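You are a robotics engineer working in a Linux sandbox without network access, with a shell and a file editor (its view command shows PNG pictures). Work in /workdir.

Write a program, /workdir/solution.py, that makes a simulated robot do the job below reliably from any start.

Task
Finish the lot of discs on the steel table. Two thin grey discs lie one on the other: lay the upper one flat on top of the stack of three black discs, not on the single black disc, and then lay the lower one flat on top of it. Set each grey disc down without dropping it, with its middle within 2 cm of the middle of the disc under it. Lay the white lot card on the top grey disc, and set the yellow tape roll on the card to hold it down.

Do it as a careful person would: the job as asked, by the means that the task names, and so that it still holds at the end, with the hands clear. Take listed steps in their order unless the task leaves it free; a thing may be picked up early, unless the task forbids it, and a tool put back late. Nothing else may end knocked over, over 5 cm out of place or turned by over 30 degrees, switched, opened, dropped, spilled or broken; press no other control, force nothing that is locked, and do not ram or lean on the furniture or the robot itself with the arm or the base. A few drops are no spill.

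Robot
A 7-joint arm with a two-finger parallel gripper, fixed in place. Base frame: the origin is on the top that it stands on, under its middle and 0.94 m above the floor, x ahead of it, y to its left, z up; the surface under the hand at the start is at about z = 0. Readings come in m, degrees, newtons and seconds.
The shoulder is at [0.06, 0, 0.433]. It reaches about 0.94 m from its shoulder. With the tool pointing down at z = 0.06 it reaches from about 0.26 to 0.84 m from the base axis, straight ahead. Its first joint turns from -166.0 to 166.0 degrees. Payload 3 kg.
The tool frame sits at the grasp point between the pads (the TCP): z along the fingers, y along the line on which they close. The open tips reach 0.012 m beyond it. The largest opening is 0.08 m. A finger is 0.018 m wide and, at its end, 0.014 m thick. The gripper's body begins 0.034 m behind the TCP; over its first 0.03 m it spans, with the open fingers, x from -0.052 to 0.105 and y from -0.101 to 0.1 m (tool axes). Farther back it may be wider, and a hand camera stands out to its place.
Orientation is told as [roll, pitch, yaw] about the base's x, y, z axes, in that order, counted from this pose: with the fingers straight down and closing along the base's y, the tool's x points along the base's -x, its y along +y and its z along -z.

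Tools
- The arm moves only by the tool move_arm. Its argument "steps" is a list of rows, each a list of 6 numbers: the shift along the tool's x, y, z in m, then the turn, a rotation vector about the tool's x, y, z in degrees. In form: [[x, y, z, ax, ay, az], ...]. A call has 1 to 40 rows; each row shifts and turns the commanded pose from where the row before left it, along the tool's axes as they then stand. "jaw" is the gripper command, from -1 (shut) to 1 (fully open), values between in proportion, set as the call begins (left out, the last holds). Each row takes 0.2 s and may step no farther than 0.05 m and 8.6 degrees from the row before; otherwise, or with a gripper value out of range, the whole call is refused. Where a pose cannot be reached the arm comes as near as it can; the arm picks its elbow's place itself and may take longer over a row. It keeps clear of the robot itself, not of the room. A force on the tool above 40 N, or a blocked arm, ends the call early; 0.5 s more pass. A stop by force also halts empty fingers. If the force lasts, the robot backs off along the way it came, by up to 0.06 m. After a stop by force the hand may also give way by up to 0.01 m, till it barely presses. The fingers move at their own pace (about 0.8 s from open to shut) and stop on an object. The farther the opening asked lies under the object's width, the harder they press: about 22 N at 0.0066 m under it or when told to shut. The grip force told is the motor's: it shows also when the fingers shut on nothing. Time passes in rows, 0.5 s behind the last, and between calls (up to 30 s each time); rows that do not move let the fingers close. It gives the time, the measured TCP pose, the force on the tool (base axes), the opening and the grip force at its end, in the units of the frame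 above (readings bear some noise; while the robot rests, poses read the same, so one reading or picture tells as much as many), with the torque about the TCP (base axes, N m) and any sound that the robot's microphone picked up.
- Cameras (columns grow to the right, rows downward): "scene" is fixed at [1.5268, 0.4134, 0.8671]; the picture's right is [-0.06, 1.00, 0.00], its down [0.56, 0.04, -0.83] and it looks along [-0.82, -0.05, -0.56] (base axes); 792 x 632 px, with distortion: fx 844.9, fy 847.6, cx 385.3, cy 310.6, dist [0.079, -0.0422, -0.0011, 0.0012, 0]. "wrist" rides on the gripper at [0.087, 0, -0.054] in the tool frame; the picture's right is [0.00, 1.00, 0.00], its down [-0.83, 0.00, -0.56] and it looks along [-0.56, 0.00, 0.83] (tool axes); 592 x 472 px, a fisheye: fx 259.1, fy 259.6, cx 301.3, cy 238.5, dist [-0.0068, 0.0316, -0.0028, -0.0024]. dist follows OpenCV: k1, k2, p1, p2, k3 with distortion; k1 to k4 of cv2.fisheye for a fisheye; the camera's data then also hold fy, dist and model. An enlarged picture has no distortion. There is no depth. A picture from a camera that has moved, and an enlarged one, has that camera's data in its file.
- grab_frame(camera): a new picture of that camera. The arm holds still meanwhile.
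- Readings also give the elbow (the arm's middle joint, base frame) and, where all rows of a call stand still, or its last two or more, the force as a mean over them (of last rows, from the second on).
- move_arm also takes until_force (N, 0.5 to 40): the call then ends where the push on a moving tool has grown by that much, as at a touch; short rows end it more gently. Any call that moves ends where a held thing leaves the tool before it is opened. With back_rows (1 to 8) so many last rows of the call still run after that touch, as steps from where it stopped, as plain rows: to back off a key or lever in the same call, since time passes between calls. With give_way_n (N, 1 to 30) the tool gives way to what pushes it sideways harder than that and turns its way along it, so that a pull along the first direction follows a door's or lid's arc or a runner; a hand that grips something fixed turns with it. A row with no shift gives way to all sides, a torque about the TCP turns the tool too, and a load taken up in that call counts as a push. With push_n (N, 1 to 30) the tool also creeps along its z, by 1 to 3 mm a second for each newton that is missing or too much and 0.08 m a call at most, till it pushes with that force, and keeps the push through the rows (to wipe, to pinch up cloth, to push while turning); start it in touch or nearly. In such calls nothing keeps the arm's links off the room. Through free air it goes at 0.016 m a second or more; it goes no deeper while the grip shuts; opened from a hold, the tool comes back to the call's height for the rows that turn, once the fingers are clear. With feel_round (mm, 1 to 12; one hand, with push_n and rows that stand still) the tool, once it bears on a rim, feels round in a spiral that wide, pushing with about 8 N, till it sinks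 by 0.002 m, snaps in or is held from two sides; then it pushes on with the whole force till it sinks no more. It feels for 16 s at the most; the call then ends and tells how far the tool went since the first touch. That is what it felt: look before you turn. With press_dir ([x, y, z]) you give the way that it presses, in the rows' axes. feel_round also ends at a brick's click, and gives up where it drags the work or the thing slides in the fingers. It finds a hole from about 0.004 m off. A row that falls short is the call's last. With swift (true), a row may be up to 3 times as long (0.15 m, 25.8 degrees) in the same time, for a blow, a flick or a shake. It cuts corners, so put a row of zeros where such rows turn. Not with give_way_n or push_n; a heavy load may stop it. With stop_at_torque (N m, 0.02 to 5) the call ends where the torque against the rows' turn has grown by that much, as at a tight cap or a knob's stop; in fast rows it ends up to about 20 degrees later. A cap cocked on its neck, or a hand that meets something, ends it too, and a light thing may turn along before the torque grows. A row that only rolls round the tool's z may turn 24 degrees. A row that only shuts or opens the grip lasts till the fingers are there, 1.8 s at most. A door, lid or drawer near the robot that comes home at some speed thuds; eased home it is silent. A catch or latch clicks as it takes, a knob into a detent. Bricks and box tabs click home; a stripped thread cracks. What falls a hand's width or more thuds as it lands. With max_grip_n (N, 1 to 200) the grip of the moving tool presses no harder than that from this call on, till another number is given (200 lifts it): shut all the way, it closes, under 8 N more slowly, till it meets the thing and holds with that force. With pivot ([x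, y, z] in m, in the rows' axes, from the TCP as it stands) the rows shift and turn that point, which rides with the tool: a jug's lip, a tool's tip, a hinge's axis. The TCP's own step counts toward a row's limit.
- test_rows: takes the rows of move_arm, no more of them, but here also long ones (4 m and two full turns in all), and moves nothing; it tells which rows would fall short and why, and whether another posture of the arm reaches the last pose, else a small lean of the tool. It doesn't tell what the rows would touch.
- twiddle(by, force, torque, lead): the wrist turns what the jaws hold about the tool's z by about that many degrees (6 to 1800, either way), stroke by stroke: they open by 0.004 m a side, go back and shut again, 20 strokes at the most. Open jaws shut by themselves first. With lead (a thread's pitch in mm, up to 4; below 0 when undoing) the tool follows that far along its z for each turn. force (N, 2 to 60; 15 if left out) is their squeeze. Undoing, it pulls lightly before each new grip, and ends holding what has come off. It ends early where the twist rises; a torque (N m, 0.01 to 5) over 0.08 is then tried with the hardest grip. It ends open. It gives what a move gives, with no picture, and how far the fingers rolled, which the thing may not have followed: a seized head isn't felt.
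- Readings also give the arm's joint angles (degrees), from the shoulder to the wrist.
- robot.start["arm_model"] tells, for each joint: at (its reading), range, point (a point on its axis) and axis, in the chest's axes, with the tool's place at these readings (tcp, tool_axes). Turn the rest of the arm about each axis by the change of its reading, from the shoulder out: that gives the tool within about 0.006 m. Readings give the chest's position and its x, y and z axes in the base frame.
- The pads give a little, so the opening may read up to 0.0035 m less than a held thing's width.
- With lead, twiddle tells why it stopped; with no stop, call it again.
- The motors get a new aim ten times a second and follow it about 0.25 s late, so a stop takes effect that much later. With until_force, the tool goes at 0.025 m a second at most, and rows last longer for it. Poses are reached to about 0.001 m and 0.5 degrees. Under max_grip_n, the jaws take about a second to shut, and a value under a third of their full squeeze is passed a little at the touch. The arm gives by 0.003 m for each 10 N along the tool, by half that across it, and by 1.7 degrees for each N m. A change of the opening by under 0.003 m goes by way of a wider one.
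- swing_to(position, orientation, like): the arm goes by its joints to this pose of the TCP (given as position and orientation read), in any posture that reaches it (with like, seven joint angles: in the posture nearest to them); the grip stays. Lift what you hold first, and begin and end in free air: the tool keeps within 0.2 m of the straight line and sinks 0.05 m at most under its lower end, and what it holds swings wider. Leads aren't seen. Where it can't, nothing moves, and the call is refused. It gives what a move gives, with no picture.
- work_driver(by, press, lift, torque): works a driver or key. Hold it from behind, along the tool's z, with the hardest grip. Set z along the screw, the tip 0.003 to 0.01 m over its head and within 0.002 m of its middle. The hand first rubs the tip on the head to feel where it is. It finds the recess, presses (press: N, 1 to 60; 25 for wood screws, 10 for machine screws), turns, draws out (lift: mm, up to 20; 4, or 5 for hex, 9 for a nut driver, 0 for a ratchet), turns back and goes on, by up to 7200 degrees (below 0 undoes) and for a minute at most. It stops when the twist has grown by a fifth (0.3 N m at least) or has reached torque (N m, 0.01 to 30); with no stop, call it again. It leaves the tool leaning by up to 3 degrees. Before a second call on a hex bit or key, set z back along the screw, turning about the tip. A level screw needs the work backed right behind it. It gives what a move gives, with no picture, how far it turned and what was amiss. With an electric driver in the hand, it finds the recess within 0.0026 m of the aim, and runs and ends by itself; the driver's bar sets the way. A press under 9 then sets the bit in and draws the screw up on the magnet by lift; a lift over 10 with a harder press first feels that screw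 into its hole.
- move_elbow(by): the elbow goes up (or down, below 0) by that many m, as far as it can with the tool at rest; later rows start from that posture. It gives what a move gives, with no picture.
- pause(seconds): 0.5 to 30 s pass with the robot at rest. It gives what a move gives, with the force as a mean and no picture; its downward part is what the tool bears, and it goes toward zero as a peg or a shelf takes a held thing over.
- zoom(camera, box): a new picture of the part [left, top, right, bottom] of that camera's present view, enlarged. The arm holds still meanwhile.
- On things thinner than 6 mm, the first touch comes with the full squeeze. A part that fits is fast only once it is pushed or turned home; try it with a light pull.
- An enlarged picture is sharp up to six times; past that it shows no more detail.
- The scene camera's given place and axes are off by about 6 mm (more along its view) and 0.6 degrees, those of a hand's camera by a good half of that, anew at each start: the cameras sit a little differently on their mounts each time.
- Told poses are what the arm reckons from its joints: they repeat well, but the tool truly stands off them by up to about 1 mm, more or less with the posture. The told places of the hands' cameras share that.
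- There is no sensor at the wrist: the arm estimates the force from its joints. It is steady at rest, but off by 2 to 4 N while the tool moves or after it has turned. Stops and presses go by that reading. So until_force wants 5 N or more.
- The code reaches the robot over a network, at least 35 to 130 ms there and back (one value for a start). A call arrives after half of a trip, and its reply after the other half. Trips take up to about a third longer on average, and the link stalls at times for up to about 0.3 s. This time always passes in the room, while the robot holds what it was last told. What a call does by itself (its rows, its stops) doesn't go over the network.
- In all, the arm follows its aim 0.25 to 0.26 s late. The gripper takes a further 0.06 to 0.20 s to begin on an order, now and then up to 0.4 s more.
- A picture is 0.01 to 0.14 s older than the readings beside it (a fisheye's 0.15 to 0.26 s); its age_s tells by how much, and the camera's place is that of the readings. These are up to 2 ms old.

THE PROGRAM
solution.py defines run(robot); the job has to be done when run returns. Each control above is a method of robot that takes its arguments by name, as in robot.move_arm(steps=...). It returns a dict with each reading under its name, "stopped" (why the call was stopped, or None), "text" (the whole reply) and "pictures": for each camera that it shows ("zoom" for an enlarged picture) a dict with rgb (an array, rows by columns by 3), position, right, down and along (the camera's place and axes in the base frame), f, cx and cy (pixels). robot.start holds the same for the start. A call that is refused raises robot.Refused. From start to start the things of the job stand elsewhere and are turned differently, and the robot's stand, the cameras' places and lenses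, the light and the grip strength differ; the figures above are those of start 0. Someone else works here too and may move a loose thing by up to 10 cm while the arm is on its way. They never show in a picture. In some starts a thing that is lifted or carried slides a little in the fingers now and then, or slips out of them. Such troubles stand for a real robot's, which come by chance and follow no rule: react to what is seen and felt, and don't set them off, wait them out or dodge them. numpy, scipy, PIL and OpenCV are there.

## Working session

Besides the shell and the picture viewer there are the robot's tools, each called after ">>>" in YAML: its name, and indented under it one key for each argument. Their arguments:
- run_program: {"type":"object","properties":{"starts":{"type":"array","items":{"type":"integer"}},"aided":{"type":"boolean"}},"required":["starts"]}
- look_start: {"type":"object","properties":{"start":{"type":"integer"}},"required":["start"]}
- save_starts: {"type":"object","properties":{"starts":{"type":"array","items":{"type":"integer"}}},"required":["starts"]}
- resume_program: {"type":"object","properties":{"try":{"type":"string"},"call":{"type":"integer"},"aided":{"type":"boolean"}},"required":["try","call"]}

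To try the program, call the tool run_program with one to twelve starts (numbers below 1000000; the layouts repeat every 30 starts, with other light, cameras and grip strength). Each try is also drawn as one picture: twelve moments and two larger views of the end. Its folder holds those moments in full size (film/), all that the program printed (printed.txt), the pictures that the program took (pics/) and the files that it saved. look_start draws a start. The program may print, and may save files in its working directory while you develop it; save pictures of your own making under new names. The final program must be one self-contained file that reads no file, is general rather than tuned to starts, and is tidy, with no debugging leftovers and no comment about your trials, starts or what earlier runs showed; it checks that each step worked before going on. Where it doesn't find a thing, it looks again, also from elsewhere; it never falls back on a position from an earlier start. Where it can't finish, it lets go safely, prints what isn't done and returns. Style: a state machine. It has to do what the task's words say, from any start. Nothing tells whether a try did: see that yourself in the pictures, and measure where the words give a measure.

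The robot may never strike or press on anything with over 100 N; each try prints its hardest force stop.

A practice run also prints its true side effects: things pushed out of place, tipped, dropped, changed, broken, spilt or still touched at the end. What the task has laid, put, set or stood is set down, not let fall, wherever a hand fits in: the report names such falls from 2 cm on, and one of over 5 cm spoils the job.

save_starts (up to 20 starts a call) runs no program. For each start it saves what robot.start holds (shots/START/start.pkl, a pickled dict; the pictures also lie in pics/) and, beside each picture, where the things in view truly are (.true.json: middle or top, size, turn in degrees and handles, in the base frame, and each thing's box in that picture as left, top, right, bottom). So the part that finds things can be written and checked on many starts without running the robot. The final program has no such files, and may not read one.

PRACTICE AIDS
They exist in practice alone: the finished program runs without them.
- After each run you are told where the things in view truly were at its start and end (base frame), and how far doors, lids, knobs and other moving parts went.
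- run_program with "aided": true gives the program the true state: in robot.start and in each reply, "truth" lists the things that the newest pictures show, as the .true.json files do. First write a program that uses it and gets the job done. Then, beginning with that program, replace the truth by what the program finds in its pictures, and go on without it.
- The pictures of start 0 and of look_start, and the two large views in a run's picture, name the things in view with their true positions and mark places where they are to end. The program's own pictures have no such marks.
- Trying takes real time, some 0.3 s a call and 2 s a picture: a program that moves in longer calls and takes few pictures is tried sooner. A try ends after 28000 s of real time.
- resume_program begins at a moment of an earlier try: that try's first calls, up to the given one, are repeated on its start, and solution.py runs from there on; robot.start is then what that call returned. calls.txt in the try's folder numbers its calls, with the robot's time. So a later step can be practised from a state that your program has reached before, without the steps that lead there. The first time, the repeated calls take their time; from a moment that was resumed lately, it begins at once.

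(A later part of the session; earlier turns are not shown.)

```bash
cd /workdir && ls runs/008_start2 runs/008_start2/pics | head -80; cat runs/008_start2/log.txt | cut -c1-260 | sed -n 1,200p
```

```text
runs/008_start2:
calls.txt
film
film.png
log.txt
pics
printed.txt
solution.py

runs/008_start2/pics:
000_scene.json
000_scene.png
000_wrist.json
000_wrist.png
005_wrist.json
005_wrist.png
008_wrist.json
008_wrist.png
013_wrist.json
013_wrist.png
017_wrist.json
017_wrist.png
022_wrist.json
022_wrist.png
025_wrist.json
025_wrist.png
030_wrist.json
030_wrist.png
036_wrist.json
036_wrist.png
055_wrist.json
055_wrist.png
060_wrist.json
060_wrist.png
066_wrist.json
066_wrist.png
083_wrist.json
083_wrist.png
088_wrist.json
088_wrist.png
094_wrist.json
094_wrist.png
110_wrist.json
110_wrist.png
114_wrist.json
114_wrist.png
120_wrist.json
120_wrist.png
135_wrist.json
135_wrist.png
138_wrist.json
138_wrist.png
144_wrist.json
144_wrist.png
159_wrist.json
159_wrist.png
162_wrist.json
162_wrist.png
167_wrist.json
167_wrist.png
182_wrist.json
182_wrist.png
186_wrist.json
186_wrist.png
191_wrist.json
191_wrist.png
206_wrist.json
206_wrist.png
209_wrist.json
209_wrist.png
214_wrist.json
214_wrist.png
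228_wrist.json
228_wrist.png
232_wrist.json
232_wrist.png
237_wrist.json
237_wrist.png
251_wrist.json
251_wrist.png
SURVEY the upper grey disc None
   1 move_arm n16 {} t 4.9 [0.4653, 0.2848, 0.2723] [0.1, 0.1, 0.1] F [-2.3, 1.6, -0.7] op 0.0799 g 0.1 q3 -12.1 q4 137.9  
  -> CALIBRATE thing [239.5, 287.3, 43.8] y104.1 t0.0 grip None cpu 1.2
CALIBRATE the upper grey disc [239.5, 287.3, 43.8] y104.1 t0.0
   2 swing_to n0 {} t 6.8 [0.6675, 0.2716, 0.2] [-0.2, -0.1, -36.1] F [0.6, 0.0, 2.1] op 0.0799 g 0.0 q3 -22.7 q4 99.4  
   4 pic wrist [('thin g', [0.254, 0.283, 0.02], -135.0, 0), ('black ', [0.711, 0.287, 0.05], -125.0, 0), ('thin g', [0.29, 0.233, 0.007], -135.0, 0), ('index ', [0.528, 0.516, 0.001], -100.0, 0), ('tape r', [0.366, 0.502, 0.02], -36.0, 0)]
   5 move_arm n3 {} t 9.3 [0.6674, 0.2716, 0.1248] [-0.2, -0.1, -36.0] F [1.8, 0.0, 3.4] op 0.0799 g 0.1 q3 -19.3 q4 97.1  
   7 pic wrist [('thin g', [0.254, 0.283, 0.02], -135.0, 0), ('black ', [0.711, 0.287, 0.05], -125.0, 0), ('thin g', [0.29, 0.233, 0.007], -135.0, 0), ('index ', [0.528, 0.516, 0.001], -100.0, 0), ('tape r', [0.366, 0.502, 0.02], -36.0, 0)]
   8 move_arm n3 {} t 11.9 [0.6667, 0.2715, 0.1999] [-0.2, -0.2, -36.0] F [2.0, 0.4, 0.3] op 0.0799 g 0.0 q3 -21.9 q4 99.7  
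   9 swing_to n0 {} t 14.8 [0.6853, 0.2743, 0.1999] [0.2, -0.1, 83.9] F [-5.0, -0.3, -4.4] op 0.0799 g 0.3 q3 25.5 q4 94.4  
   11 pic wrist [('thin g', [0.254, 0.283, 0.02], -135.0, 0), ('black ', [0.711, 0.287, 0.05], -125.0, 0), ('thin g', [0.29, 0.233, 0.007], -135.0, 0), ('index ', [0.528, 0.516, 0.001], -100.0, 0), ('tape r', [0.366, 0.502, 0.02], -36.0, 0)]
   12 move_arm n3 {} t 17.4 [0.6857, 0.2748, 0.1257] [0.2, -0.1, 83.8] F [-4.8, -0.1, -4.1] op 0.0799 g 0.0 q3 22.2 q4 91.8  
   14 pic wrist [('thin g', [0.254, 0.283, 0.02], -135.0, 0), ('black ', [0.711, 0.287, 0.05], -125.0, 0), ('thin g', [0.29, 0.233, 0.007], -135.0, 0), ('index ', [0.528, 0.516, 0.001], -100.0, 0), ('tape r', [0.366, 0.502, 0.02], -36.0, 0)]
   15 move_arm n3 {} t 19.8 [0.685, 0.2744, 0.1995] [0.2, -0.1, 83.8] F [-4.7, -0.3, -4.3] op 0.0799 g 0.0 q3 25.1 q4 94.5  
   16 swing_to n0 {} t 23.6 [0.6832, 0.2761, 0.1996] [-0.1, -0.1, -156.1] F [-7.2, -1.4, -5.7] op 0.0799 g 0.1 q3 17.2 q4 95.2  
   18 pic wrist [('thin g', [0.254, 0.283, 0.02], -135.0, 0), ('black ', [0.711, 0.287, 0.05], -125.0, 0), ('thin g', [0.29, 0.233, 0.007], -135.0, 0), ('index ', [0.528, 0.516, 0.001], -100.0, 0), ('tape r', [0.366, 0.502, 0.02], -36.0, 0)]
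   19 move_arm n3 {} t 26.0 [0.6844, 0.2765, 0.1256] [-0.1, -0.1, -156.2] F [-8.0, -1.2, -5.1] op 0.0799 g 0.2 q3 15.5 q4 92.5  
   21 pic wrist [('thin g', [0.254, 0.283, 0.02], -135.0, 0), ('black ', [0.711, 0.287, 0.05], -125.0, 0), ('thin g', [0.29, 0.233, 0.007], -135.0, 0), ('index ', [0.528, 0.516, 0.001], -100.0, 0), ('tape r', [0.366, 0.502, 0.02], -36.0, 0)]
  sightings [('[713.0, 286.4, 59.4] y114.6 t0.0', 7), ('[712.9, 286.7, 60.0] y-125.5 t0.0', 6), ('[711.5, 288.1, 59.6] y54.9 t0.0', 7), ('[711.1, 288.4, 59.8] y-65.0 t0.0', 6), ('[710.7, 286.3, 58.9] y54.8 t0.0', 7), ('[711.2, 285.8, 59.4] y174.7 t0.0', 7)]
  mount [-2.62 -0.62 -0.91] [ 0.03  0.67 -0.5 ] [711.7, 287.4, 60.0] y115.5 t0.0 miss 0.311
  -> FIND thing [239.5, 287.3, 43.8] y104.1 t0.0 grip None cpu 0.8
FIND the upper grey disc [239.5, 287.3, 43.8] y104.1 t0.0
   22 move_arm n3 {} t 28.6 [0.6832, 0.2761, 0.1999] [-0.1, -0.1, -156.2] F [-6.5, -1.1, -5.9] op 0.0799 g 0.0 q3 18.3 q4 95.2  
   23 swing_to n0 {} t 31.1 [0.3194, 0.2875, 0.1999] [-0.2, 0.0, -180.0] F [-6.4, 0.1, -5.6] op 0.0799 g 0.0 q3 8.1 q4 158.6  
   25 pic wrist [('thin g', [0.254, 0.283, 0.02], -135.0, 0), ('black ', [0.711, 0.287, 0.05], -125.0, 0), ('thin g', [0.29, 0.233, 0.007], -135.0, 0), ('index ', [0.528, 0.516, 0.001], -100.0, 0), ('tape r', [0.366, 0.502, 0.02], -36.0, 0)]
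  -> PLAN thing [255.7, 282.4, 25.1] y-134.1 t0.0 grip None cpu 0.2
PLAN the upper grey disc [255.7, 282.4, 25.1] y-134.1 t0.0
  -> TAKE thing [255.7, 282.4, 25.1] y-134.1 t0.0 grip [289.6, 273.9, 24.1] y75.9 t0.0 cpu 0.0
TAKE the upper grey disc [255.7, 282.4, 25.1] y-134.1 t0.0
   26 swing_to n0 {} t 35.7 [0.3297, 0.2772, 0.1997] [-0.2, -0.1, 76.0] F [-5.3, 0.6, -3.8] op 0.0799 g 0.1 q3 3.1 q4 158.7  
   27 move_arm n1 {'jaw': 0.4} t 36.7 [0.3297, 0.2772, 0.1996] [-0.2, -0.1, 76.1] F [-5.3, 0.3, -3.5] op 0.0559 g 0.0 q3 3.1 q4 158.7  
   28 move_arm n9 {} t 39.1 [0.2899, 0.2744, 0.0737] [-0.2, -0.1, 76.1] F [-5.3, 0.1, -2.1] op 0.0559 g 0.0 q3 -0.9 q4 156.8  
   30 pic wrist [('thin g', [0.254, 0.283, 0.02], -135.0, 0), ('black ', [0.711, 0.287, 0.05], -125.0, 0), ('thin g', [0.29, 0.233, 0.007], -135.0, 0), ('index ', [0.528, 0.516, 0.001], -100.0, 0), ('tape r', [0.366, 0.502, 0.02], -36.0, 0)]
   31 move_arm n1 {} t 41.1 [0.2891, 0.2748, 0.0669] [-0.2, -0.1, 76.1] F [-5.0, 0.4, -3.1] op 0.0559 g 0.1 q3 -0.9 q4 156.2  
   32 move_arm n13 {'until_force': 6.0} t 44.3 [0.2897, 0.2753, 0.0301] [-0.2, -0.1, 76.1] F [0.5, -0.7, 0.6] op 0.0559 g 0.0 q3 -1.1 q4 152.4  
   33 move_arm n10 {'until_force': 6.0} t 46.2 [0.2894, 0.2751, 0.0256] [-0.2, -0.1, 76.1] F [-0.1, -0.6, 0.7] op 0.0559 g 0.1 q3 -1.0 q4 152.0 stopped in row 7: touch; the commanded pose now lies on the row's line, as far along as the tool got 
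   34 move_arm n1 {'jaw': -1.0} t 51.8 [0.2881, 0.2745, 0.0252] [0.0, 0.0, 76.0] F [-3.4, -0.9, 1.4] op 0.0462 g 33.8 q3 -0.8 q4 152.0  
  -> CARRY thing [255.5, 283.3, 25.8] y-133.8 t0.0 grip [289.5, 274.9, 24.8] y76.2 t0.0 cpu 0.1
CARRY the upper grey disc [255.5, 283.3, 25.8] y-133.8 t0.0
   35 move_arm n18 {} t 56.0 [0.3211, 0.2927, 0.0963] [-1.1, 0.0, 76.2] F [-0.4, -0.4, -19.1] op 0.0462 g 33.8 q3 -2.1 q4 153.2  
   36 move_arm n29 {} t 62.5 [0.74, 0.2674, 0.0934] [-1.1, 0.3, 54.0] F [0.8, 0.6, -19.6] op 0.0462 g 33.4 q3 -1.8 q4 75.7  
  -> SET_DOWN thing [255.5, 283.3, 25.8] y-133.8 t0.0 grip [289.5, 274.9, 24.8] y76.2 t0.0 cpu 0.0
SET_DOWN the upper grey disc [255.5, 283.3, 25.8] y-133.8 t0.0
   37 move_arm n9 {'until_force': 19.0} t 64.9 [0.7405, 0.2672, 0.0727] [-0.3, 0.1, 54.0] F [-0.9, -0.2, -7.2] op 0.0462 g 34.3 q3 -1.2 q4 73.5  
   38 move_arm n22 {'until_force': 19.0} t 67.9 [0.7412, 0.2674, 0.0726] [-0.1, 0.0, 54.0] F [-3.3, -2.1, -1.9] op 0.0462 g 34.3 q3 -0.9 q4 73.1 stopped in row 12: touch; the commanded pose now lies on the row's line, as far along as the tool got 
   39 move_arm n1 {'jaw': 0.4} t 69.8 [0.7413, 0.2676, 0.0728] [-0.1, 0.0, 54.0] F [-0.3, -1.1, -0.2] op 0.0562 g 0.1 q3 -0.9 q4 73.1  
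   40 move_arm n5 {} t 71.4 [0.7402, 0.2674, 0.0977] [-0.1, 0.0, 54.0] F [0.9, 0.2, -2.1] op 0.0562 g 0.0 q3 -0.9 q4 75.6  
  -> CHECK thing [711.7, 287.4, 73.0] y-156.2 t0.0 grip None cpu 0.0
CHECK the upper grey disc [711.7, 287.4, 73.0] y-156.2 t0.0
   41 move_arm n2 {} t 72.3 [0.7404, 0.2675, 0.1572] [-0.1, 0.0, 54.0] F [0.4, -0.3, -2.9] op 0.0562 g 0.0 q3 -0.7 q4 79.0  
   43 pic wrist [('thin g', [0.714, 0.287, 0.067], -157.0, 0), ('black ', [0.711, 0.287, 0.05], -125.0, 0), ('thin g', [0.29, 0.233, 0.007], -135.0, 0), ('index ', [0.528, 0.516, 0.001], -100.0, 0), ('tape r', [0.366, 0.502, 0.02], -36.0, 0)]
  -> FIND thing [714.7, 287.4, 72.0] y-155.9 t0.0 grip None cpu 0.1
FIND the lower grey disc [239.5, 287.3, 43.8] y104.1 t0.0
   44 move_arm n2 {} t 74.6 [0.741, 0.2671, 0.1997] [-0.1, 0.0, 54.0] F [-0.4, 1.0, -2.9] op 0.0562 g 0.1 q3 -0.6 q4 80.0  
   45 swing_to n0 {} t 77.7 [0.3193, 0.287, 0.2005] [0.0, 0.1, 179.7] F [-2.3, 0.3, -3.4] op 0.0562 g 0.1 q3 6.6 q4 158.6  
   47 pic wrist [('thin g', [0.714, 0.287, 0.067], -157.0, 0), ('black ', [0.711, 0.287, 0.05], -125.0, 0), ('thin g', [0.29, 0.233, 0.007], -135.0, 0), ('index ', [0.528, 0.516, 0.001], -100.0, 0), ('tape r', [0.366, 0.502, 0.02], -36.0, 0)]
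  -> PLAN thing [291.4, 233.6, 11.3] y-74.1 t0.0 grip None cpu 0.2
PLAN the lower grey disc [291.4, 233.6, 11.3] y-74.1 t0.0
  -> TAKE thing [291.4, 233.6, 11.3] y-74.1 t0.0 grip [315.8, 258.7, 10.3] y135.9 t0.0 cpu 0.0
TAKE the lower grey disc [291.4, 233.6, 11.3] y-74.1 t0.0
   48 swing_to n0 {} t 80.8 [0.3553, 0.2659, 0.1999] [0.1, 0.0, 135.9] F [-3.0, -0.9, -3.2] op 0.0562 g 0.1 q3 2.3 q4 156.6  
   49 move_arm n1 {'jaw': 0.4} t 81.5 [0.3552, 0.2659, 0.2] [0.1, 0.0, 136.0] F [-2.9, -0.6, -3.4] op 0.0562 g 0.1 q3 2.3 q4 156.6  
   50 move_arm n9 {} t 83.9 [0.3156, 0.2586, 0.0592] [0.1, 0.0, 136.1] F [-1.8, -0.5, -3.5] op 0.0562 g 0.1 q3 -1.5 q4 154.4  
   52 pic wrist [('thin g', [0.714, 0.287, 0.067], -157.0, 0), ('black ', [0.711, 0.287, 0.05], -125.0, 0), ('thin g', [0.29, 0.233, 0.007], -135.0, 0), ('index ', [0.528, 0.516, 0.001], -100.0, 0), ('tape r', [0.366, 0.502, 0.02], -36.0, 0)]
   53 move_arm n1 {} t 86.0 [0.3158, 0.2587, 0.0523] [0.1, 0.0, 136.0] F [-1.6, -0.1, -1.6] op 0.0562 g 0.0 q3 -1.6 q4 153.7  
   54 move_arm n13 {'until_force': 6.0} t 89.2 [0.3158, 0.2587, 0.0163] [0.1, 0.0, 136.0] F [-1.0, -0.3, -0.2] op 0.0562 g 0.1 q3 -2.1 q4 149.9  
   55 move_arm n10 {'until_force': 6.0} t 91.5 [0.316, 0.259, 0.0123] [0.0, 0.0, 136.0] F [-1.0, -0.5, -2.0] op 0.0562 g 0.0 q3 -2.2 q4 149.5 stopped in row 8: touch; the commanded pose now lies on the row's line, as far along as the tool got 
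   56 move_arm n1 {'jaw': -1.0} t 97.1 [0.3148, 0.2582, 0.0125] [0.1, 0.0, 135.9] F [-2.3, -0.3, -2.0] op 0.0462 g 33.9 q3 -2.1 q4 149.7  
  -> CARRY thing [291.3, 233.6, 12.1] y-74.0 t0.0 grip [315.6, 258.8, 11.1] y136.0 t0.0 cpu 0.1
CARRY the lower grey disc [291.3, 233.6, 12.1] y-74.0 t0.0
   57 move_arm n19 {} t 101.5 [0.333, 0.2603, 0.1099] [-0.9, 0.0, 136.0] F [-0.1, 0.2, -21.3] op 0.0462 g 34.0 q3 0.5 q4 156.8  
   58 move_arm n28 {} t 107.7 [0.7469, 0.3009, 0.109] [-1.0, -0.2, 113.5] F [-0.3, -0.9, -19.5] op 0.0462 g 33.2 q3 0.8 q4 70.2  
  -> SET_DOWN thing [291.3, 233.6, 12.1] y-74.0 t0.0 grip [315.6, 258.8, 11.1] y136.0 t0.0 cpu 0.0
SET_DOWN the lower grey disc [291.3, 233.6, 12.1] y-74.0 t0.0
   59 move_arm n9 {'until_force': 19.0} t 110.1 [0.7461, 0.3012, 0.0856] [-0.2, 0.0, 113.6] F [-2.4, -1.8, -15.0] op 0.0462 g 34.2 q3 0.8 q4 67.2  
   60 move_arm n22 {'until_force': 19.0} t 113.9 [0.7476, 0.3016, 0.0857] [0.0, -0.1, 113.5] F [0.0, 1.1, -1.0] op 0.0462 g 33.2 q3 1.0 q4 66.2 stopped in row 16: touch; the commanded pose now lies on the row's line, as far along as the tool got 
   61 move_arm n1 {'jaw': 0.4} t 115.3 [0.7477, 0.3017, 0.0859] [0.0, -0.1, 113.5] F [1.7, 1.6, -0.9] op 0.0562 g 0.2 q3 1.0 q4 66.2  
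   62 move_arm n5 {} t 116.9 [0.7464, 0.3019, 0.1106] [0.0, -0.1, 113.4] F [1.2, 1.8, -2.2] op 0.0562 g 0.0 q3 1.2 q4 68.8  
  -> CHECK thing [714.7, 287.4, 86.0] y-96.3 t0.0 grip None cpu 0.0
CHECK the lower grey disc [714.7, 287.4, 86.0] y-96.3 t0.0
   63 move_arm n2 {} t 117.9 [0.746, 0.301, 0.1693] [0.1, -0.1, 113.5] F [1.9, 1.6, -0.6] op 0.0562 g 0.1 q3 1.7 q4 72.3  
   65 pic wrist [('thin g', [0.714, 0.287, 0.067], -157.0, 0), ('black ', [0.711, 0.287, 0.05], -125.0, 0), ('thin g', [0.716, 0.288, 0.08], -157.0, 0), ('index ', [0.528, 0.516, 0.001], -100.0, 0), ('tape r', [0.366, 0.502, 0.02], -36.0, 0)]
  -> FIND thing [717.6, 288.3, 85.2] y-96.2 t0.0 grip None cpu 0.1
FIND the lot card [508.3, 511.3, 2.0] y78.5 t0.0
   66 move_arm n1 {} t 120.1 [0.746, 0.3012, 0.1996] [0.0, -0.1, 113.5] F [1.7, 1.6, 0.3] op 0.0562 g 0.0 q3 1.9 q4 73.0  
   67 swing_to n0 {} t 122.0 [0.4974, 0.4317, 0.1998] [-0.1, 0.1, 82.5] F [4.2, 1.3, 0.9] op 0.0562 g 0.1 q3 -18.2 q4 112.6  
   69 pic wrist [('thin g', [0.714, 0.287, 0.067], -157.0, 0), ('black ', [0.711, 0.287, 0.05], -125.0, 0), ('thin g', [0.716, 0.288, 0.08], -157.0, 0), ('index ', [0.528, 0.516, 0.001], -100.0, 0), ('tape r', [0.366, 0.502, 0.02], -36.0, 0)]
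  -> PLAN thing [527.5, 517.5, 2.0] y80.6 t0.0 grip None cpu 0.1
PLAN the lot card [527.5, 517.5, 2.0] y80.6 t0.0
  -> TAKE thing [527.5, 517.5, 2.0] y80.6 t0.0 grip [527.5, 517.5, 12.0] y80.6 t0.0 cpu 0.0
TAKE the lot card [527.5, 517.5, 2.0] y80.6 t0.0
   70 swing_to n0 {} t 124.4 [0.5195, 0.4788, 0.1999] [0.0, 0.2, 80.7] F [2.6, 1.0, 2.4] op 0.0562 g 0.1 q3 -22.9 q4 99.9  
   71 move_arm n1 {'jaw': 1.0} t 125.6 [0.5192, 0.4786, 0.1997] [0.0, 0.1, 80.8] F [2.8, 1.1, 2.1] op 0.0799 g 0.0 q3 -22.9 q4 100.0  
   72 move_arm n9 {} t 128.1 [0.5284, 0.5179, 0.0627] [0.0, 0.1, 80.8] F [1.7, 1.8, 2.4] op 0.0799 g 0.0 q3 -17.1 q4 83.3  
   74 pic wrist [('thin g', [0.714, 0.287, 0.067], -157.0, 0), ('black ', [0.711, 0.287, 0.05], -125.0, 0), ('thin g', [0.716, 0.288, 0.08], -157.0, 0), ('index ', [0.528, 0.516, 0.001], -100.0, 0), ('tape r', [0.366, 0.502, 0.02], -36.0, 0)]
   75 move_arm n1 {} t 130.1 [0.5281, 0.5168, 0.0542] [0.0, 0.1, 80.8] F [2.5, 0.9, 1.9] op 0.0799 g 0.0 q3 -16.7 q4 82.8  
   76 move_arm n13 {'until_force': 6.0} t 133.3 [0.5287, 0.5166, 0.0171] [0.0, 0.2, 80.8] F [0.4, 1.5, 0.5] op 0.0799 g 0.0 q3 -15.4 q4 78.9  
   77 move_arm n10 {'until_force': 6.0} t 135.7 [0.5287, 0.5169, 0.0125] [0.0, 0.1, 80.8] F [-0.8, -0.8, 0.5] op 0.0799 g 0.1 q3 -15.2 q4 78.2 stopped in row 9: touch; the commanded pose now lies on the row's line, as far along as the tool got 
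   78 move_arm n1 {'jaw': -1.0} t 137.2 [0.5287, 0.5169, 0.0125] [0.0, 0.1, 80.8] F [-0.4, -0.6, 0.1] op 0.0747 g 33.6 q3 -15.2 q4 78.2  
  -> CARRY thing [528.6, 516.8, 2.0] y80.6 t0.0 grip [528.6, 516.8, 12.0] y80.6 t0.0 cpu 0.0
CARRY the lot card [528.6, 516.8, 2.0] y80.6 t0.0
   79 move_arm n15 {} t 140.8 [0.5289, 0.5167, 0.1156] [-0.1, 0.0, 80.4] F [-0.2, -0.3, -1.5] op 0.0747 g 33.8 q3 -17.0 q4 87.5  
   80 move_arm n20 {} t 145.4 [0.7162, 0.2882, 0.1156] [-0.1, 0.0, 53.6] F [-0.4, 1.7, 0.6] op 0.0747 g 34.1 q3 -22.9 q4 80.9  
  -> SET_DOWN thing [528.6, 516.8, 2.0] y80.6 t0.0 grip [528.6, 516.8, 12.0] y80.6 t0.0 cpu 0.0
SET_DOWN the lot card [528.6, 516.8, 2.0] y80.6 t0.0
   81 move_arm n5 {'until_force': 6.0} t 147.0 [0.7162, 0.2873, 0.1019] [-0.1, 0.0, 53.6] F [0.8, -0.1, 0.0] op 0.0747 g 34.2 q3 -22.3 q4 80.2  
   82 move_arm n10 {'until_force': 6.0} t 149.0 [0.7165, 0.2876, 0.0986] [-0.1, 0.0, 53.6] F [0.4, -0.2, -0.2] op 0.0747 g 33.6 q3 -22.1 q4 79.7 stopped in row 7: touch; the commanded pose now lies on the row's line, as far along as the tool got 
   83 move_arm n1 {'jaw': 1.0} t 150.0 [0.7165, 0.2877, 0.0986] [0.0, 0.0, 53.6] F [0.1, 0.0, -0.8] op 0.0799 g 0.2 q3 -22.1 q4 79.7  
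   84 move_arm n5 {} t 151.6 [0.7165, 0.2876, 0.1233] [-0.1, 0.0, 53.6] F [0.5, -0.9, -1.6] op 0.0799 g 0.2 q3 -22.7 q4 81.4  
  -> CHECK thing [717.6, 288.3, 88.0] y53.7 t0.0 grip None cpu 0.0
CHECK the lot card [717.6, 288.3, 88.0] y53.7 t0.0
   85 move_arm n2 {} t 152.8 [0.7166, 0.287, 0.1833] [0.0, 0.0, 53.6] F [-0.1, -0.8, -0.4] op 0.0799 g 0.0 q3 -24.1 q4 83.9  
   87 pic wrist [('thin g', [0.714, 0.287, 0.067], -157.0, 0), ('black ', [0.711, 0.287, 0.05], -125.0, 0), ('thin g', [0.716, 0.288, 0.08], -157.0, 0), ('index ', [0.716, 0.287, 0.087], -127.0, 0), ('tape r', [0.366, 0.502, 0.02], -36.0, 0)]
  -> FIND thing [716.7, 287.5, 88.0] y53.4 t0.0 grip None cpu 0.0
FIND the tape roll [366.4, 500.5, 40.0] y0.0 t0.0
   88 move_arm n1 {} t 154.8 [0.7169, 0.2869, 0.1997] [-0.1, 0.0, 53.6] F [0.6, -1.7, -1.1] op 0.0799 g 0.0 q3 -24.4 q4 84.2  
   89 swing_to n0 {} t 156.8 [0.4028, 0.43, 0.2005] [-0.2, -0.1, 117.7] F [-2.2, -1.2, -3.3] op 0.0799 g 0.0 q3 11.2 q4 127.3  
   91 pic wrist [('thin g', [0.714, 0.287, 0.067], -157.0, 0), ('black ', [0.711, 0.287, 0.05], -125.0, 0), ('thin g', [0.716, 0.288, 0.08], -157.0, 0), ('index ', [0.716, 0.287, 0.087], -127.0, 0), ('tape r', [0.366, 0.502, 0.02], -36.0, 0)]
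  -> PLAN thing [364.9, 503.3, 40.0] y0.0 t0.0 grip None cpu 0.0
PLAN the tape roll [364.9, 503.3, 40.0] y0.0 t0.0
  -> TAKE thing [364.9, 503.3, 40.0] y0.0 t0.0 grip [364.9, 503.3, 24.0] y90.0 t0.0 cpu 0.2
TAKE the tape roll [364.9, 503.3, 40.0] y0.0 t0.0
   92 swing_to n0 {} t 159.8 [0.3833, 0.4677, 0.1997] [-0.1, 0.1, 89.9] F [-1.1, -3.0, -1.9] op 0.0799 g 0.0 q3 -12.5 q4 123.2  
   93 move_arm n1 {'jaw': 1.0} t 160.6 [0.3835, 0.4675, 0.1998] [-0.1, 0.1, 90.1] F [-0.7, -2.9, -1.9] op 0.0799 g 0.1 q3 -12.4 q4 123.2  
   94 move_arm n9 {} t 163.0 [0.3646, 0.5036, 0.074] [-0.1, 0.1, 90.1] F [-0.5, -2.0, -0.4] op 0.0799 g 0.1 q3 -7.6 q4 113.6  
   96 pic wrist [('thin g', [0.714, 0.287, 0.067], -157.0, 0), ('black ', [0.711, 0.287, 0.05], -125.0, 0), ('thin g', [0.716, 0.288, 0.08], -157.0, 0), ('index ', [0.716, 0.287, 0.087], -127.0, 0), ('tape r', [0.366, 0.502, 0.02], -36.0, 0)]
   97 move_arm n1 {} t 165.0 [0.3656, 0.5032, 0.0663] [-0.1, 0.1, 90.1] F [-1.5, -0.5, -2.9] op 0.0799 g 0.1 q3 -7.3 q4 113.0  
   98 move_arm n13 {'until_force': 6.0} t 168.2 [0.3666, 0.5036, 0.0298] [-0.1, 0.1, 90.0] F [-0.7, -0.7, 2.0] op 0.0799 g 0.1 q3 -6.0 q4 110.0  
   99 move_arm n5 {'until_force': 6.0} t 169.8 [0.3663, 0.5036, 0.0249] [-0.1, 0.1, 90.1] F [-0.7, 1.2, -0.2] op 0.0799 g 0.0 q3 -5.9 q4 109.5  
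   100 move_arm n1 {'jaw': -1.0} t 171.4 [0.3663, 0.5036, 0.0248] [-0.1, 0.1, 90.0] F [-0.4, 1.2, 0.1] op 0.0662 g 34.3 q3 -5.9 q4 109.5  
  -> CARRY thing [366.2, 503.5, 40.0] y0.0 t0.0 grip [366.2, 503.5, 24.0] y90.0 t0.0 cpu 0.1
CARRY the tape roll [366.2, 503.5, 40.0] y0.0 t0.0
   101 move_arm n15 {} t 175.0 [0.3659, 0.5033, 0.1279] [-0.1, 0.1, 90.1] F [0.6, 1.2, -2.1] op 0.0662 g 33.7 q3 -9.2 q4 116.6  
   102 move_arm n28 {} t 181.2 [0.7163, 0.2871, 0.1275] [0.0, -0.3, 53.7] F [1.2, 1.0, -0.1] op 0.0662 g 33.4 q3 -17.3 q4 82.4  
  -> SET_DOWN thing [366.2, 503.5, 40.0] y0.0 t0.0 grip [366.2, 503.5, 24.0] y90.0 t0.0 cpu 0.0
SET_DOWN the tape roll [366.2, 503.5, 40.0] y0.0 t0.0
   103 move_arm n4 {'until_force': 6.0} t 182.6 [0.7168, 0.2878, 0.1167] [-0.1, -0.3, 53.8] F [0.0, -1.3, 0.0] op 0.0662 g 34.2 q3 -16.9 q4 81.7  
   104 move_arm n10 {'until_force': 6.0} t 184.8 [0.7171, 0.2878, 0.1132] [-0.1, -0.1, 53.7] F [0.3, 0.5, -0.1] op 0.0662 g 33.7 q3 -16.9 q4 81.1 stopped in row 8: touch; the commanded pose now lies on the row's line, as far along as the tool got 
   105 move_arm n1 {'jaw': 1.0} t 185.8 [0.7171, 0.2878, 0.113] [-0.1, -0.1, 53.7] F [0.6, 0.4, -0.7] op 0.0799 g 0.0 q3 -16.8 q4 81.1  
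   106 move_arm n5 {} t 187.4 [0.7169, 0.2877, 0.138] [-0.1, -0.1, 53.7] F [-0.4, 1.1, -3.0] op 0.0799 g 0.1 q3 -17.3 q4 82.6  
  -> CHECK thing [716.7, 287.5, 128.0] y-36.4 t0.0 grip None cpu 0.0
CHECK the tape roll [716.7, 287.5, 128.0] y-36.4 t0.0
   107 move_arm n2 {} t 188.4 [0.7165, 0.2885, 0.1978] [-0.1, -0.1, 53.7] F [0.9, 0.0, -0.7] op 0.0799 g 0.0 q3 -18.3 q4 84.6  
   109 pic wrist [('thin g', [0.714, 0.287, 0.067], -157.0, 0), ('black ', [0.711, 0.287, 0.05], -125.0, 0), ('thin g', [0.716, 0.288, 0.08], -157.0, 0), ('index ', [0.716, 0.287, 0.087], -127.0, 0), ('tape r', [0.716, 0.287, 0.108], -73.0, 0)]
  !! Setback the card does not show under the roll
RECOVER the tape roll [717.1, 287.6, 128.0] y0.0 t0.0
  -> FIND thing [717.1, 287.6, 128.0] y0.0 t0.0 grip None cpu 0.0
FIND the tape roll [717.1, 287.6, 128.0] y0.0 t0.0
   110 swing_to n0 {} t 191.8 [0.6371, 0.2878, 0.2003] [0.2, -0.1, 0.1] F [4.9, 0.6, 0.8] op 0.0799 g 0.1 q3 -17.9 q4 105.3  
   112 pic wrist [('thin g', [0.714, 0.287, 0.067], -157.0, 0), ('black ', [0.711, 0.287, 0.05], -125.0, 0), ('thin g', [0.716, 0.288, 0.08], -157.0, 0), ('index ', [0.716, 0.287, 0.087], -127.0, 0), ('tape r', [0.716, 0.287, 0.108], -73.0, 0)]
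  -> PLAN thing [721.2, 287.4, 126.0] y0.0 t0.0 grip None cpu 0.0
PLAN the tape roll [721.2, 287.4, 126.0] y0.0 t0.0
  -> TAKE thing [721.2, 287.4, 126.0] y0.0 t0.0 grip [721.2, 287.4, 110.0] y75.0 t0.0 cpu 0.2
TAKE the tape roll [721.2, 287.4, 126.0] y0.0 t0.0
   113 swing_to n0 {} t 195.3 [0.6813, 0.2874, 0.2004] [-0.1, 0.1, 75.2] F [-1.0, 0.7, -2.7] op 0.0799 g 0.0 q3 23.6 q4 94.2  
   114 move_arm n1 {'jaw': 1.0} t 196.1 [0.6813, 0.2875, 0.2001] [-0.1, 0.0, 75.1] F [-0.8, 1.3, -2.8] op 0.0799 g 0.0 q3 23.6 q4 94.2  
   115 move_arm n4 {} t 197.5 [0.7212, 0.2875, 0.1606] [-0.1, 0.0, 75.1] F [-0.5, 0.1, -1.0] op 0.0799 g 0.1 q3 21.4 q4 81.9  
   117 pic wrist [('thin g', [0.714, 0.287, 0.067], -157.0, 0), ('black ', [0.711, 0.287, 0.05], -125.0, 0), ('thin g', [0.716, 0.288, 0.08], -157.0, 0), ('index ', [0.716, 0.287, 0.087], -127.0, 0), ('tape r', [0.716, 0.287, 0.108], -73.0, 0)]
   118 move_arm n1 {} t 199.5 [0.7158, 0.2893, 0.1516] [-0.1, 0.0, 75.1] F [1.0, 1.1, -0.5] op 0.0799 g 0.0 q3 21.1 q4 83.1  
   119 move_arm n13 {'until_force': 6.0} t 202.7 [0.7161, 0.2895, 0.1159] [-0.1, 0.0, 75.1] F [-1.4, -0.9, -0.4] op 0.0799 g 0.0 q3 19.9 q4 81.1  
   120 move_arm n5 {'until_force': 6.0} t 204.3 [0.7162, 0.2895, 0.1107] [-0.1, 0.0, 75.1] F [-0.1, -0.1, -0.4] op 0.0799 g 0.0 q3 19.7 q4 80.8  
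   121 move_arm n1 {'jaw': -1.0} t 205.8 [0.7161, 0.2896, 0.1106] [-0.1, 0.0, 75.1] F [-0.2, -0.4, -0.2] op 0.0673 g 34.0 q3 19.7 q4 80.8  
  -> CARRY thing [716.1, 289.3, 126.0] y0.0 t0.0 grip [716.1, 289.3, 110.0] y75.0 t0.0 cpu 0.0
CARRY the tape roll [716.1, 289.3, 126.0] y0.0 t0.0
   122 move_arm n3 {} t 207.0 [0.7157, 0.2893, 0.128] [-0.1, 0.0, 75.1] F [0.4, -0.4, -3.3] op 0.0673 g 34.1 q3 20.2 q4 82.0  
   123 move_arm n2 {} t 208.0 [0.7172, 0.2876, 0.1285] [-0.1, 0.0, 68.8] F [1.3, 0.6, -2.8] op 0.0673 g 34.4 q3 19.2 q4 81.8  
  -> SET_DOWN thing [716.1, 289.3, 126.0] y0.0 t0.0 grip [716.1, 289.3, 110.0] y75.0 t0.0 cpu 0.0
SET_DOWN the tape roll [716.1, 289.3, 126.0] y0.0 t0.0
   124 move_arm n4 {'until_force': 6.0} t 209.3 [0.7166, 0.2875, 0.1174] [-0.1, 0.0, 68.8] F [-0.4, 0.4, 0.6] op 0.0673 g 33.7 q3 18.8 q4 81.4  
   125 move_arm n10 {'until_force': 6.0} t 212.1 [0.7167, 0.2878, 0.1105] [-0.1, 0.0, 68.8] F [-0.9, -0.4, 0.5] op 0.0673 g 34.4 q3 18.6 q4 80.9 stopped in row 10: touch; the commanded pose now lies on the row's line, as far along as the tool got 
   126 move_arm n1 {'jaw': 1.0} t 213.1 [0.7167, 0.2877, 0.1105] [-0.1, 0.0, 68.8] F [-1.0, -0.5, 0.3] op 0.0799 g 0.1 q3 18.6 q4 80.8  
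   127 move_arm n5 {} t 214.7 [0.7169, 0.2875, 0.1353] [-0.1, 0.0, 68.8] F [-0.8, -0.3, 0.2] op 0.0799 g 0.2 q3 19.2 q4 82.3  
  -> CHECK thing [716.7, 287.5, 128.0] y-6.4 t0.0 grip None cpu 0.0
CHECK the tape roll [716.7, 287.5, 128.0] y-6.4 t0.0
   128 move_arm n2 {} t 215.7 [0.7164, 0.2872, 0.1949] [-0.1, 0.0, 68.9] F [-2.3, -1.2, 0.5] op 0.0799 g 0.1 q3 20.8 q4 84.4  
   130 pic wrist [('thin g', [0.714, 0.287, 0.067], -157.0, 0), ('black ', [0.711, 0.287, 0.05], -125.0, 0), ('thin g', [0.716, 0.288, 0.08], -157.0, 0), ('index ', [0.716, 0.287, 0.087], -127.0, 0), ('tape r', [0.716, 0.285, 0.108], -79.0, 0)]
  !! Setback the card does not show under the roll
RECOVER the tape roll [716.4, 286.7, 128.0] y0.0 t0.0
  -> FIND thing [716.4, 286.7, 128.0] y0.0 t0.0 grip None cpu 0.0
FIND the tape roll [716.4, 286.7, 128.0] y0.0 t0.0
   131 swing_to n0 {} t 218.9 [0.6361, 0.2872, 0.2001] [0.2, 0.1, -0.5] F [1.7, -0.5, 3.1] op 0.0799 g 0.0 q3 -18.1 q4 105.4  
   133 pic wrist [('thin g', [0.714, 0.287, 0.067], -157.0, 0), ('black ', [0.711, 0.287, 0.05], -125.0, 0), ('thin g', [0.716, 0.288, 0.08], -157.0, 0), ('index ', [0.716, 0.287, 0.087], -127.0, 0), ('tape r', [0.716, 0.285, 0.108], -79.0, 0)]
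  -> PLAN thing [721.1, 286.2, 126.0] y0.0 t0.0 grip None cpu 0.0
PLAN the tape roll [721.1, 286.2, 126.0] y0.0 t0.0
  -> TAKE thing [721.1, 286.2, 126.0] y0.0 t0.0 grip [721.1, 286.2, 110.0] y75.0 t0.0 cpu 0.2
TAKE the tape roll [721.1, 286.2, 126.0] y0.0 t0.0
   134 swing_to n0 {} t 222.4 [0.681, 0.2867, 0.2001] [0.0, 0.1, 74.9] F [-1.4, -1.0, -1.2] op 0.0799 g 0.1 q3 23.9 q4 94.3  
   135 move_arm n1 {'jaw': 1.0} t 223.2 [0.681, 0.2867, 0.2] [-0.1, 0.1, 75.0] F [-1.7, -1.5, -0.5] op 0.0799 g 0.1 q3 23.9 q4 94.3  
   136 move_arm n4 {} t 224.6 [0.7215, 0.2863, 0.1604] [0.0, 0.2, 75.0] F [-1.6, -1.6, 0.8] op 0.0799 g 0.0 q3 21.6 q4 81.8  
   138 pic wrist [('thin g', [0.714, 0.287, 0.067], -157.0, 0), ('black ', [0.711, 0.287, 0.05], -125.0, 0), ('thin g', [0.716, 0.288, 0.08], -157.0, 0), ('index ', [0.716, 0.287, 0.087], -127.0, 0), ('tape r', [0.716, 0.285, 0.108], -79.0, 0)]
   139 move_arm n1 {} t 226.6 [0.7161, 0.288, 0.1521] [-0.1, 0.1, 75.0] F [-0.7, -0.8, 1.1] op 0.0799 g 0.0 q3 21.4 q4 83.0  
   140 move_arm n13 {'until_force': 6.0} t 229.8 [0.7164, 0.288, 0.1157] [0.0, 0.2, 75.0] F [-0.7, 0.0, 2.0] op 0.0799 g 0.0 q3 20.2 q4 80.9  
   141 move_arm n5 {'until_force': 6.0} t 231.4 [0.7167, 0.2878, 0.1107] [-0.1, 0.1, 75.0] F [0.2, 0.6, -0.2] op 0.0799 g 0.2 q3 20.0 q4 80.6  
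   142 move_arm n1 {'jaw': -1.0} t 232.9 [0.7167, 0.2878, 0.1106] [-0.1, 0.1, 75.0] F [-0.2, 0.1, 0.1] op 0.0659 g 33.9 q3 20.0 q4 80.6  
  -> CARRY thing [716.2, 288.0, 126.0] y0.0 t0.0 grip [716.2, 288.0, 110.0] y75.0 t0.0 cpu 0.0
CARRY the tape roll [716.2, 288.0, 126.0] y0.0 t0.0
   143 move_arm n3 {} t 234.1 [0.7164, 0.2877, 0.1289] [-0.1, 0.1, 75.0] F [2.1, 0.1, -3.2] op 0.0659 g 34.3 q3 20.5 q4 81.9  
   144 move_arm n2 {} t 235.1 [0.7164, 0.2876, 0.1292] [0.0, 0.1, 68.8] F [1.2, 0.0, -3.1] op 0.0659 g 33.6 q3 19.4 q4 81.9  
  -> SET_DOWN thing [716.2, 288.0, 126.0] y0.0 t0.0 grip [716.2, 288.0, 110.0] y75.0 t0.0 cpu 0.0
SET_DOWN the tape roll [716.2, 288.0, 126.0] y0.0 t0.0
```

View /workdir/runs/008_start2/pics/135_wrist.png

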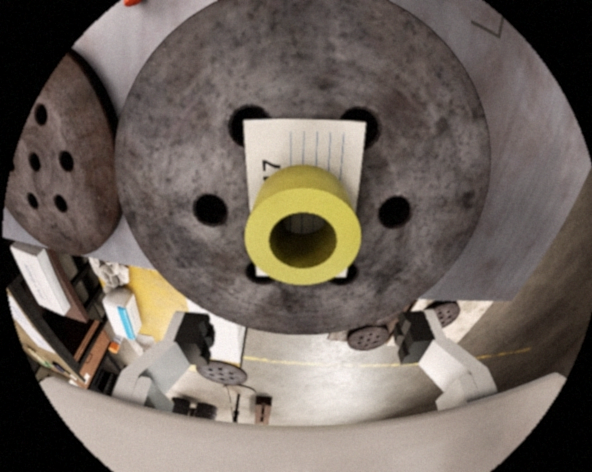

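View /workdir/start0/pics/000_scene.png

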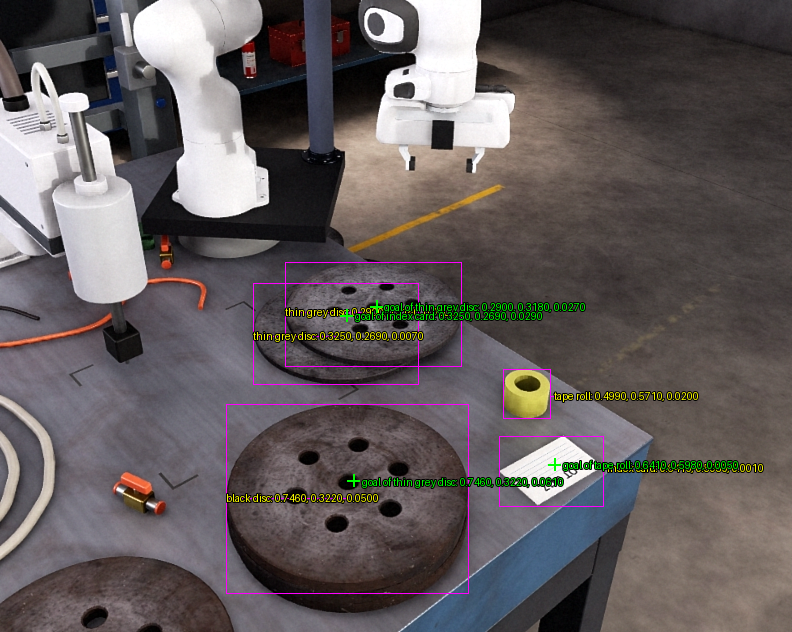

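```bash
cd /workdir && tail -60 solution.py; cat runs/010*/printed.txt | cut -c1-220 | head -70; cat tv.py | head -40
```

```text
        orientation = Rotation.from_matrix(tool.axes).as_euler("xyz", degrees=True)
        try:
            self.reading = self.robot.swing_to(position=tool.place.tolist(), orientation=orientation.tolist(),
                                               like=elbow_up_joints(tool))
        except self.robot.Refused:
            self.move(tool)
            return
        self.aim = tool
        self._check_arrival()

    def sweep(self, to_azimuth):
        """Goes round the base at the present radius and height without turning the hand."""
        radius, start = apart(self.aim.place, SHOULDER), self.aim
        self.move(*(replace(start, place=at_height(SHOULDER + radius * heading(angle), start.place[2]))
                    for angle in np.linspace(azimuth(start.place), to_azimuth, 9)[1:]))

    def open_to(self, opening):
        jaw = float(np.clip(2 * opening / WIDE_OPEN - 1, -1, 1))
        self.reading = self.robot.move_arm(steps=[[0.0] * 6], jaw=jaw)


class Cameras:
    """Takes pictures and applies what is known of how each camera sits on its mount."""

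    def __init__(self, robot, arm):
        self.robot, self.arm = robot, arm
        self.wrist_mount = np.zeros(6)
        self.scene_mount = np.zeros(6)

    def scene(self):
        return View(self.robot.grab_frame(camera="scene")["pictures"]["scene"], self.scene_mount)

    def wrist(self):
        self.arm.rest()
        view = View(self.robot.grab_frame(camera="wrist")["pictures"]["wrist"], self.wrist_mount)
        view.hide_hand(self.arm.tool, self.arm.opening)
        return view
def run(robot):
    a=Arm(robot); out=open('log.txt','w')
    def P(tag):
        l=a.reading; print(tag,l['t'],l['position'],l['orientation'],'F',l['contact_force'],l.get('mean force'),'T',l['torque'],'op',l['opening'],'g',l['grasp_force'],(l['stopped'] or '')[:70],file=out,flush=True)
        if l['stopped']: a.aim=a.tool
    z0=a.aim.shifted(0.001*UP)
    def call(tag,rows=[[0]*6],**k):
        a.reading=robot.move_arm(steps=rows,**k); P(tag+str(k))
    J=lambda w:w/0.04-1
    for rep in range(2):
        a.move(z0,pace=0.001); P('--- tiny row')
        call('tiny',[[0,0,0.0002,0,0,0],[0,0,-0.0002,0,0,0]],jaw=-1)
        for k in range(6): a.rest(); P('  pause')
        call('open',jaw=J(0.056))
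    for rep in range(3):
        a.move(z0,pace=0.001); P('--- soft')
        call('soft',jaw=-1,max_grip_n=6)
        call('hard',jaw=-1,max_grip_n=200)
        call('open',jaw=J(0.056))
    for rep in range(3):
        a.move(z0,pace=0.001); P('--- steps')
        call('s',jaw=J(0.052)); call('s',jaw=J(0.048)); call('s',jaw=J(0.0445)); call('s',jaw=J(0.038)); call('s',jaw=-1)
        call('open',jaw=J(0.056))
import sys,time,pickle
exec(open('src/a_head.py').read()+open('src/b_vision.py').read())
from cam import load,truth
import os
ids=[int(a) for a in sys.argv[1:]] or sorted(int(d) for d in os.listdir('shots'))
for i in ids:
    s=load(i); T=truth(i); line=f'{i}:'
    for c in ('scene','wrist'):
        v=View(s['pictures'][c])
        if c=='wrist': v.hide_hand(Pose(np.array(s['position'])),0.08)
        t0=time.time(); D=find_discs(v,np.array([0.55,0.1,0.035]),0.7); t1=time.time()
        C=find_card(v,np.array([0.55,0.2,0.002]),0.65); t2=time.time()
        R=find_roll(v,np.array([0.55,0.2,0.04]),0.65); t3=time.time()
        line+=f' |{c[0]}'
        for d in D:
            t=min([t for t in T if 'disc' in t['name']],key=lambda t:np.linalg.norm(np.array([*t['centre'][:2],t['foot_top_z'][1]])-d.pose.place))
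            e=apart(t['centre'],d.pose.place)
            line+=f" {t['name'][0] if e<0.05 else '?'}{e*1000 if e<0.05 else 0:.0f}/z{d.pose.place[2]*1000:.0f}/n{d.score}/r{redness(d)*100:.0f}"+('T' if d.pose.tilt else '')
        for n,x in (('index card',C),('tape roll',R)):
            t=[t for t in T if t['name']==n]
            line+=f" {n[0].upper()}"+('--' if x is None else f"{apart(t[0]['centre'],x.pose.place)*1000:.0f}({x.score:.2f})" if t else '?')
    print(line,flush=True)
print('times',t1-t0,t2-t1,t3-t2)
```

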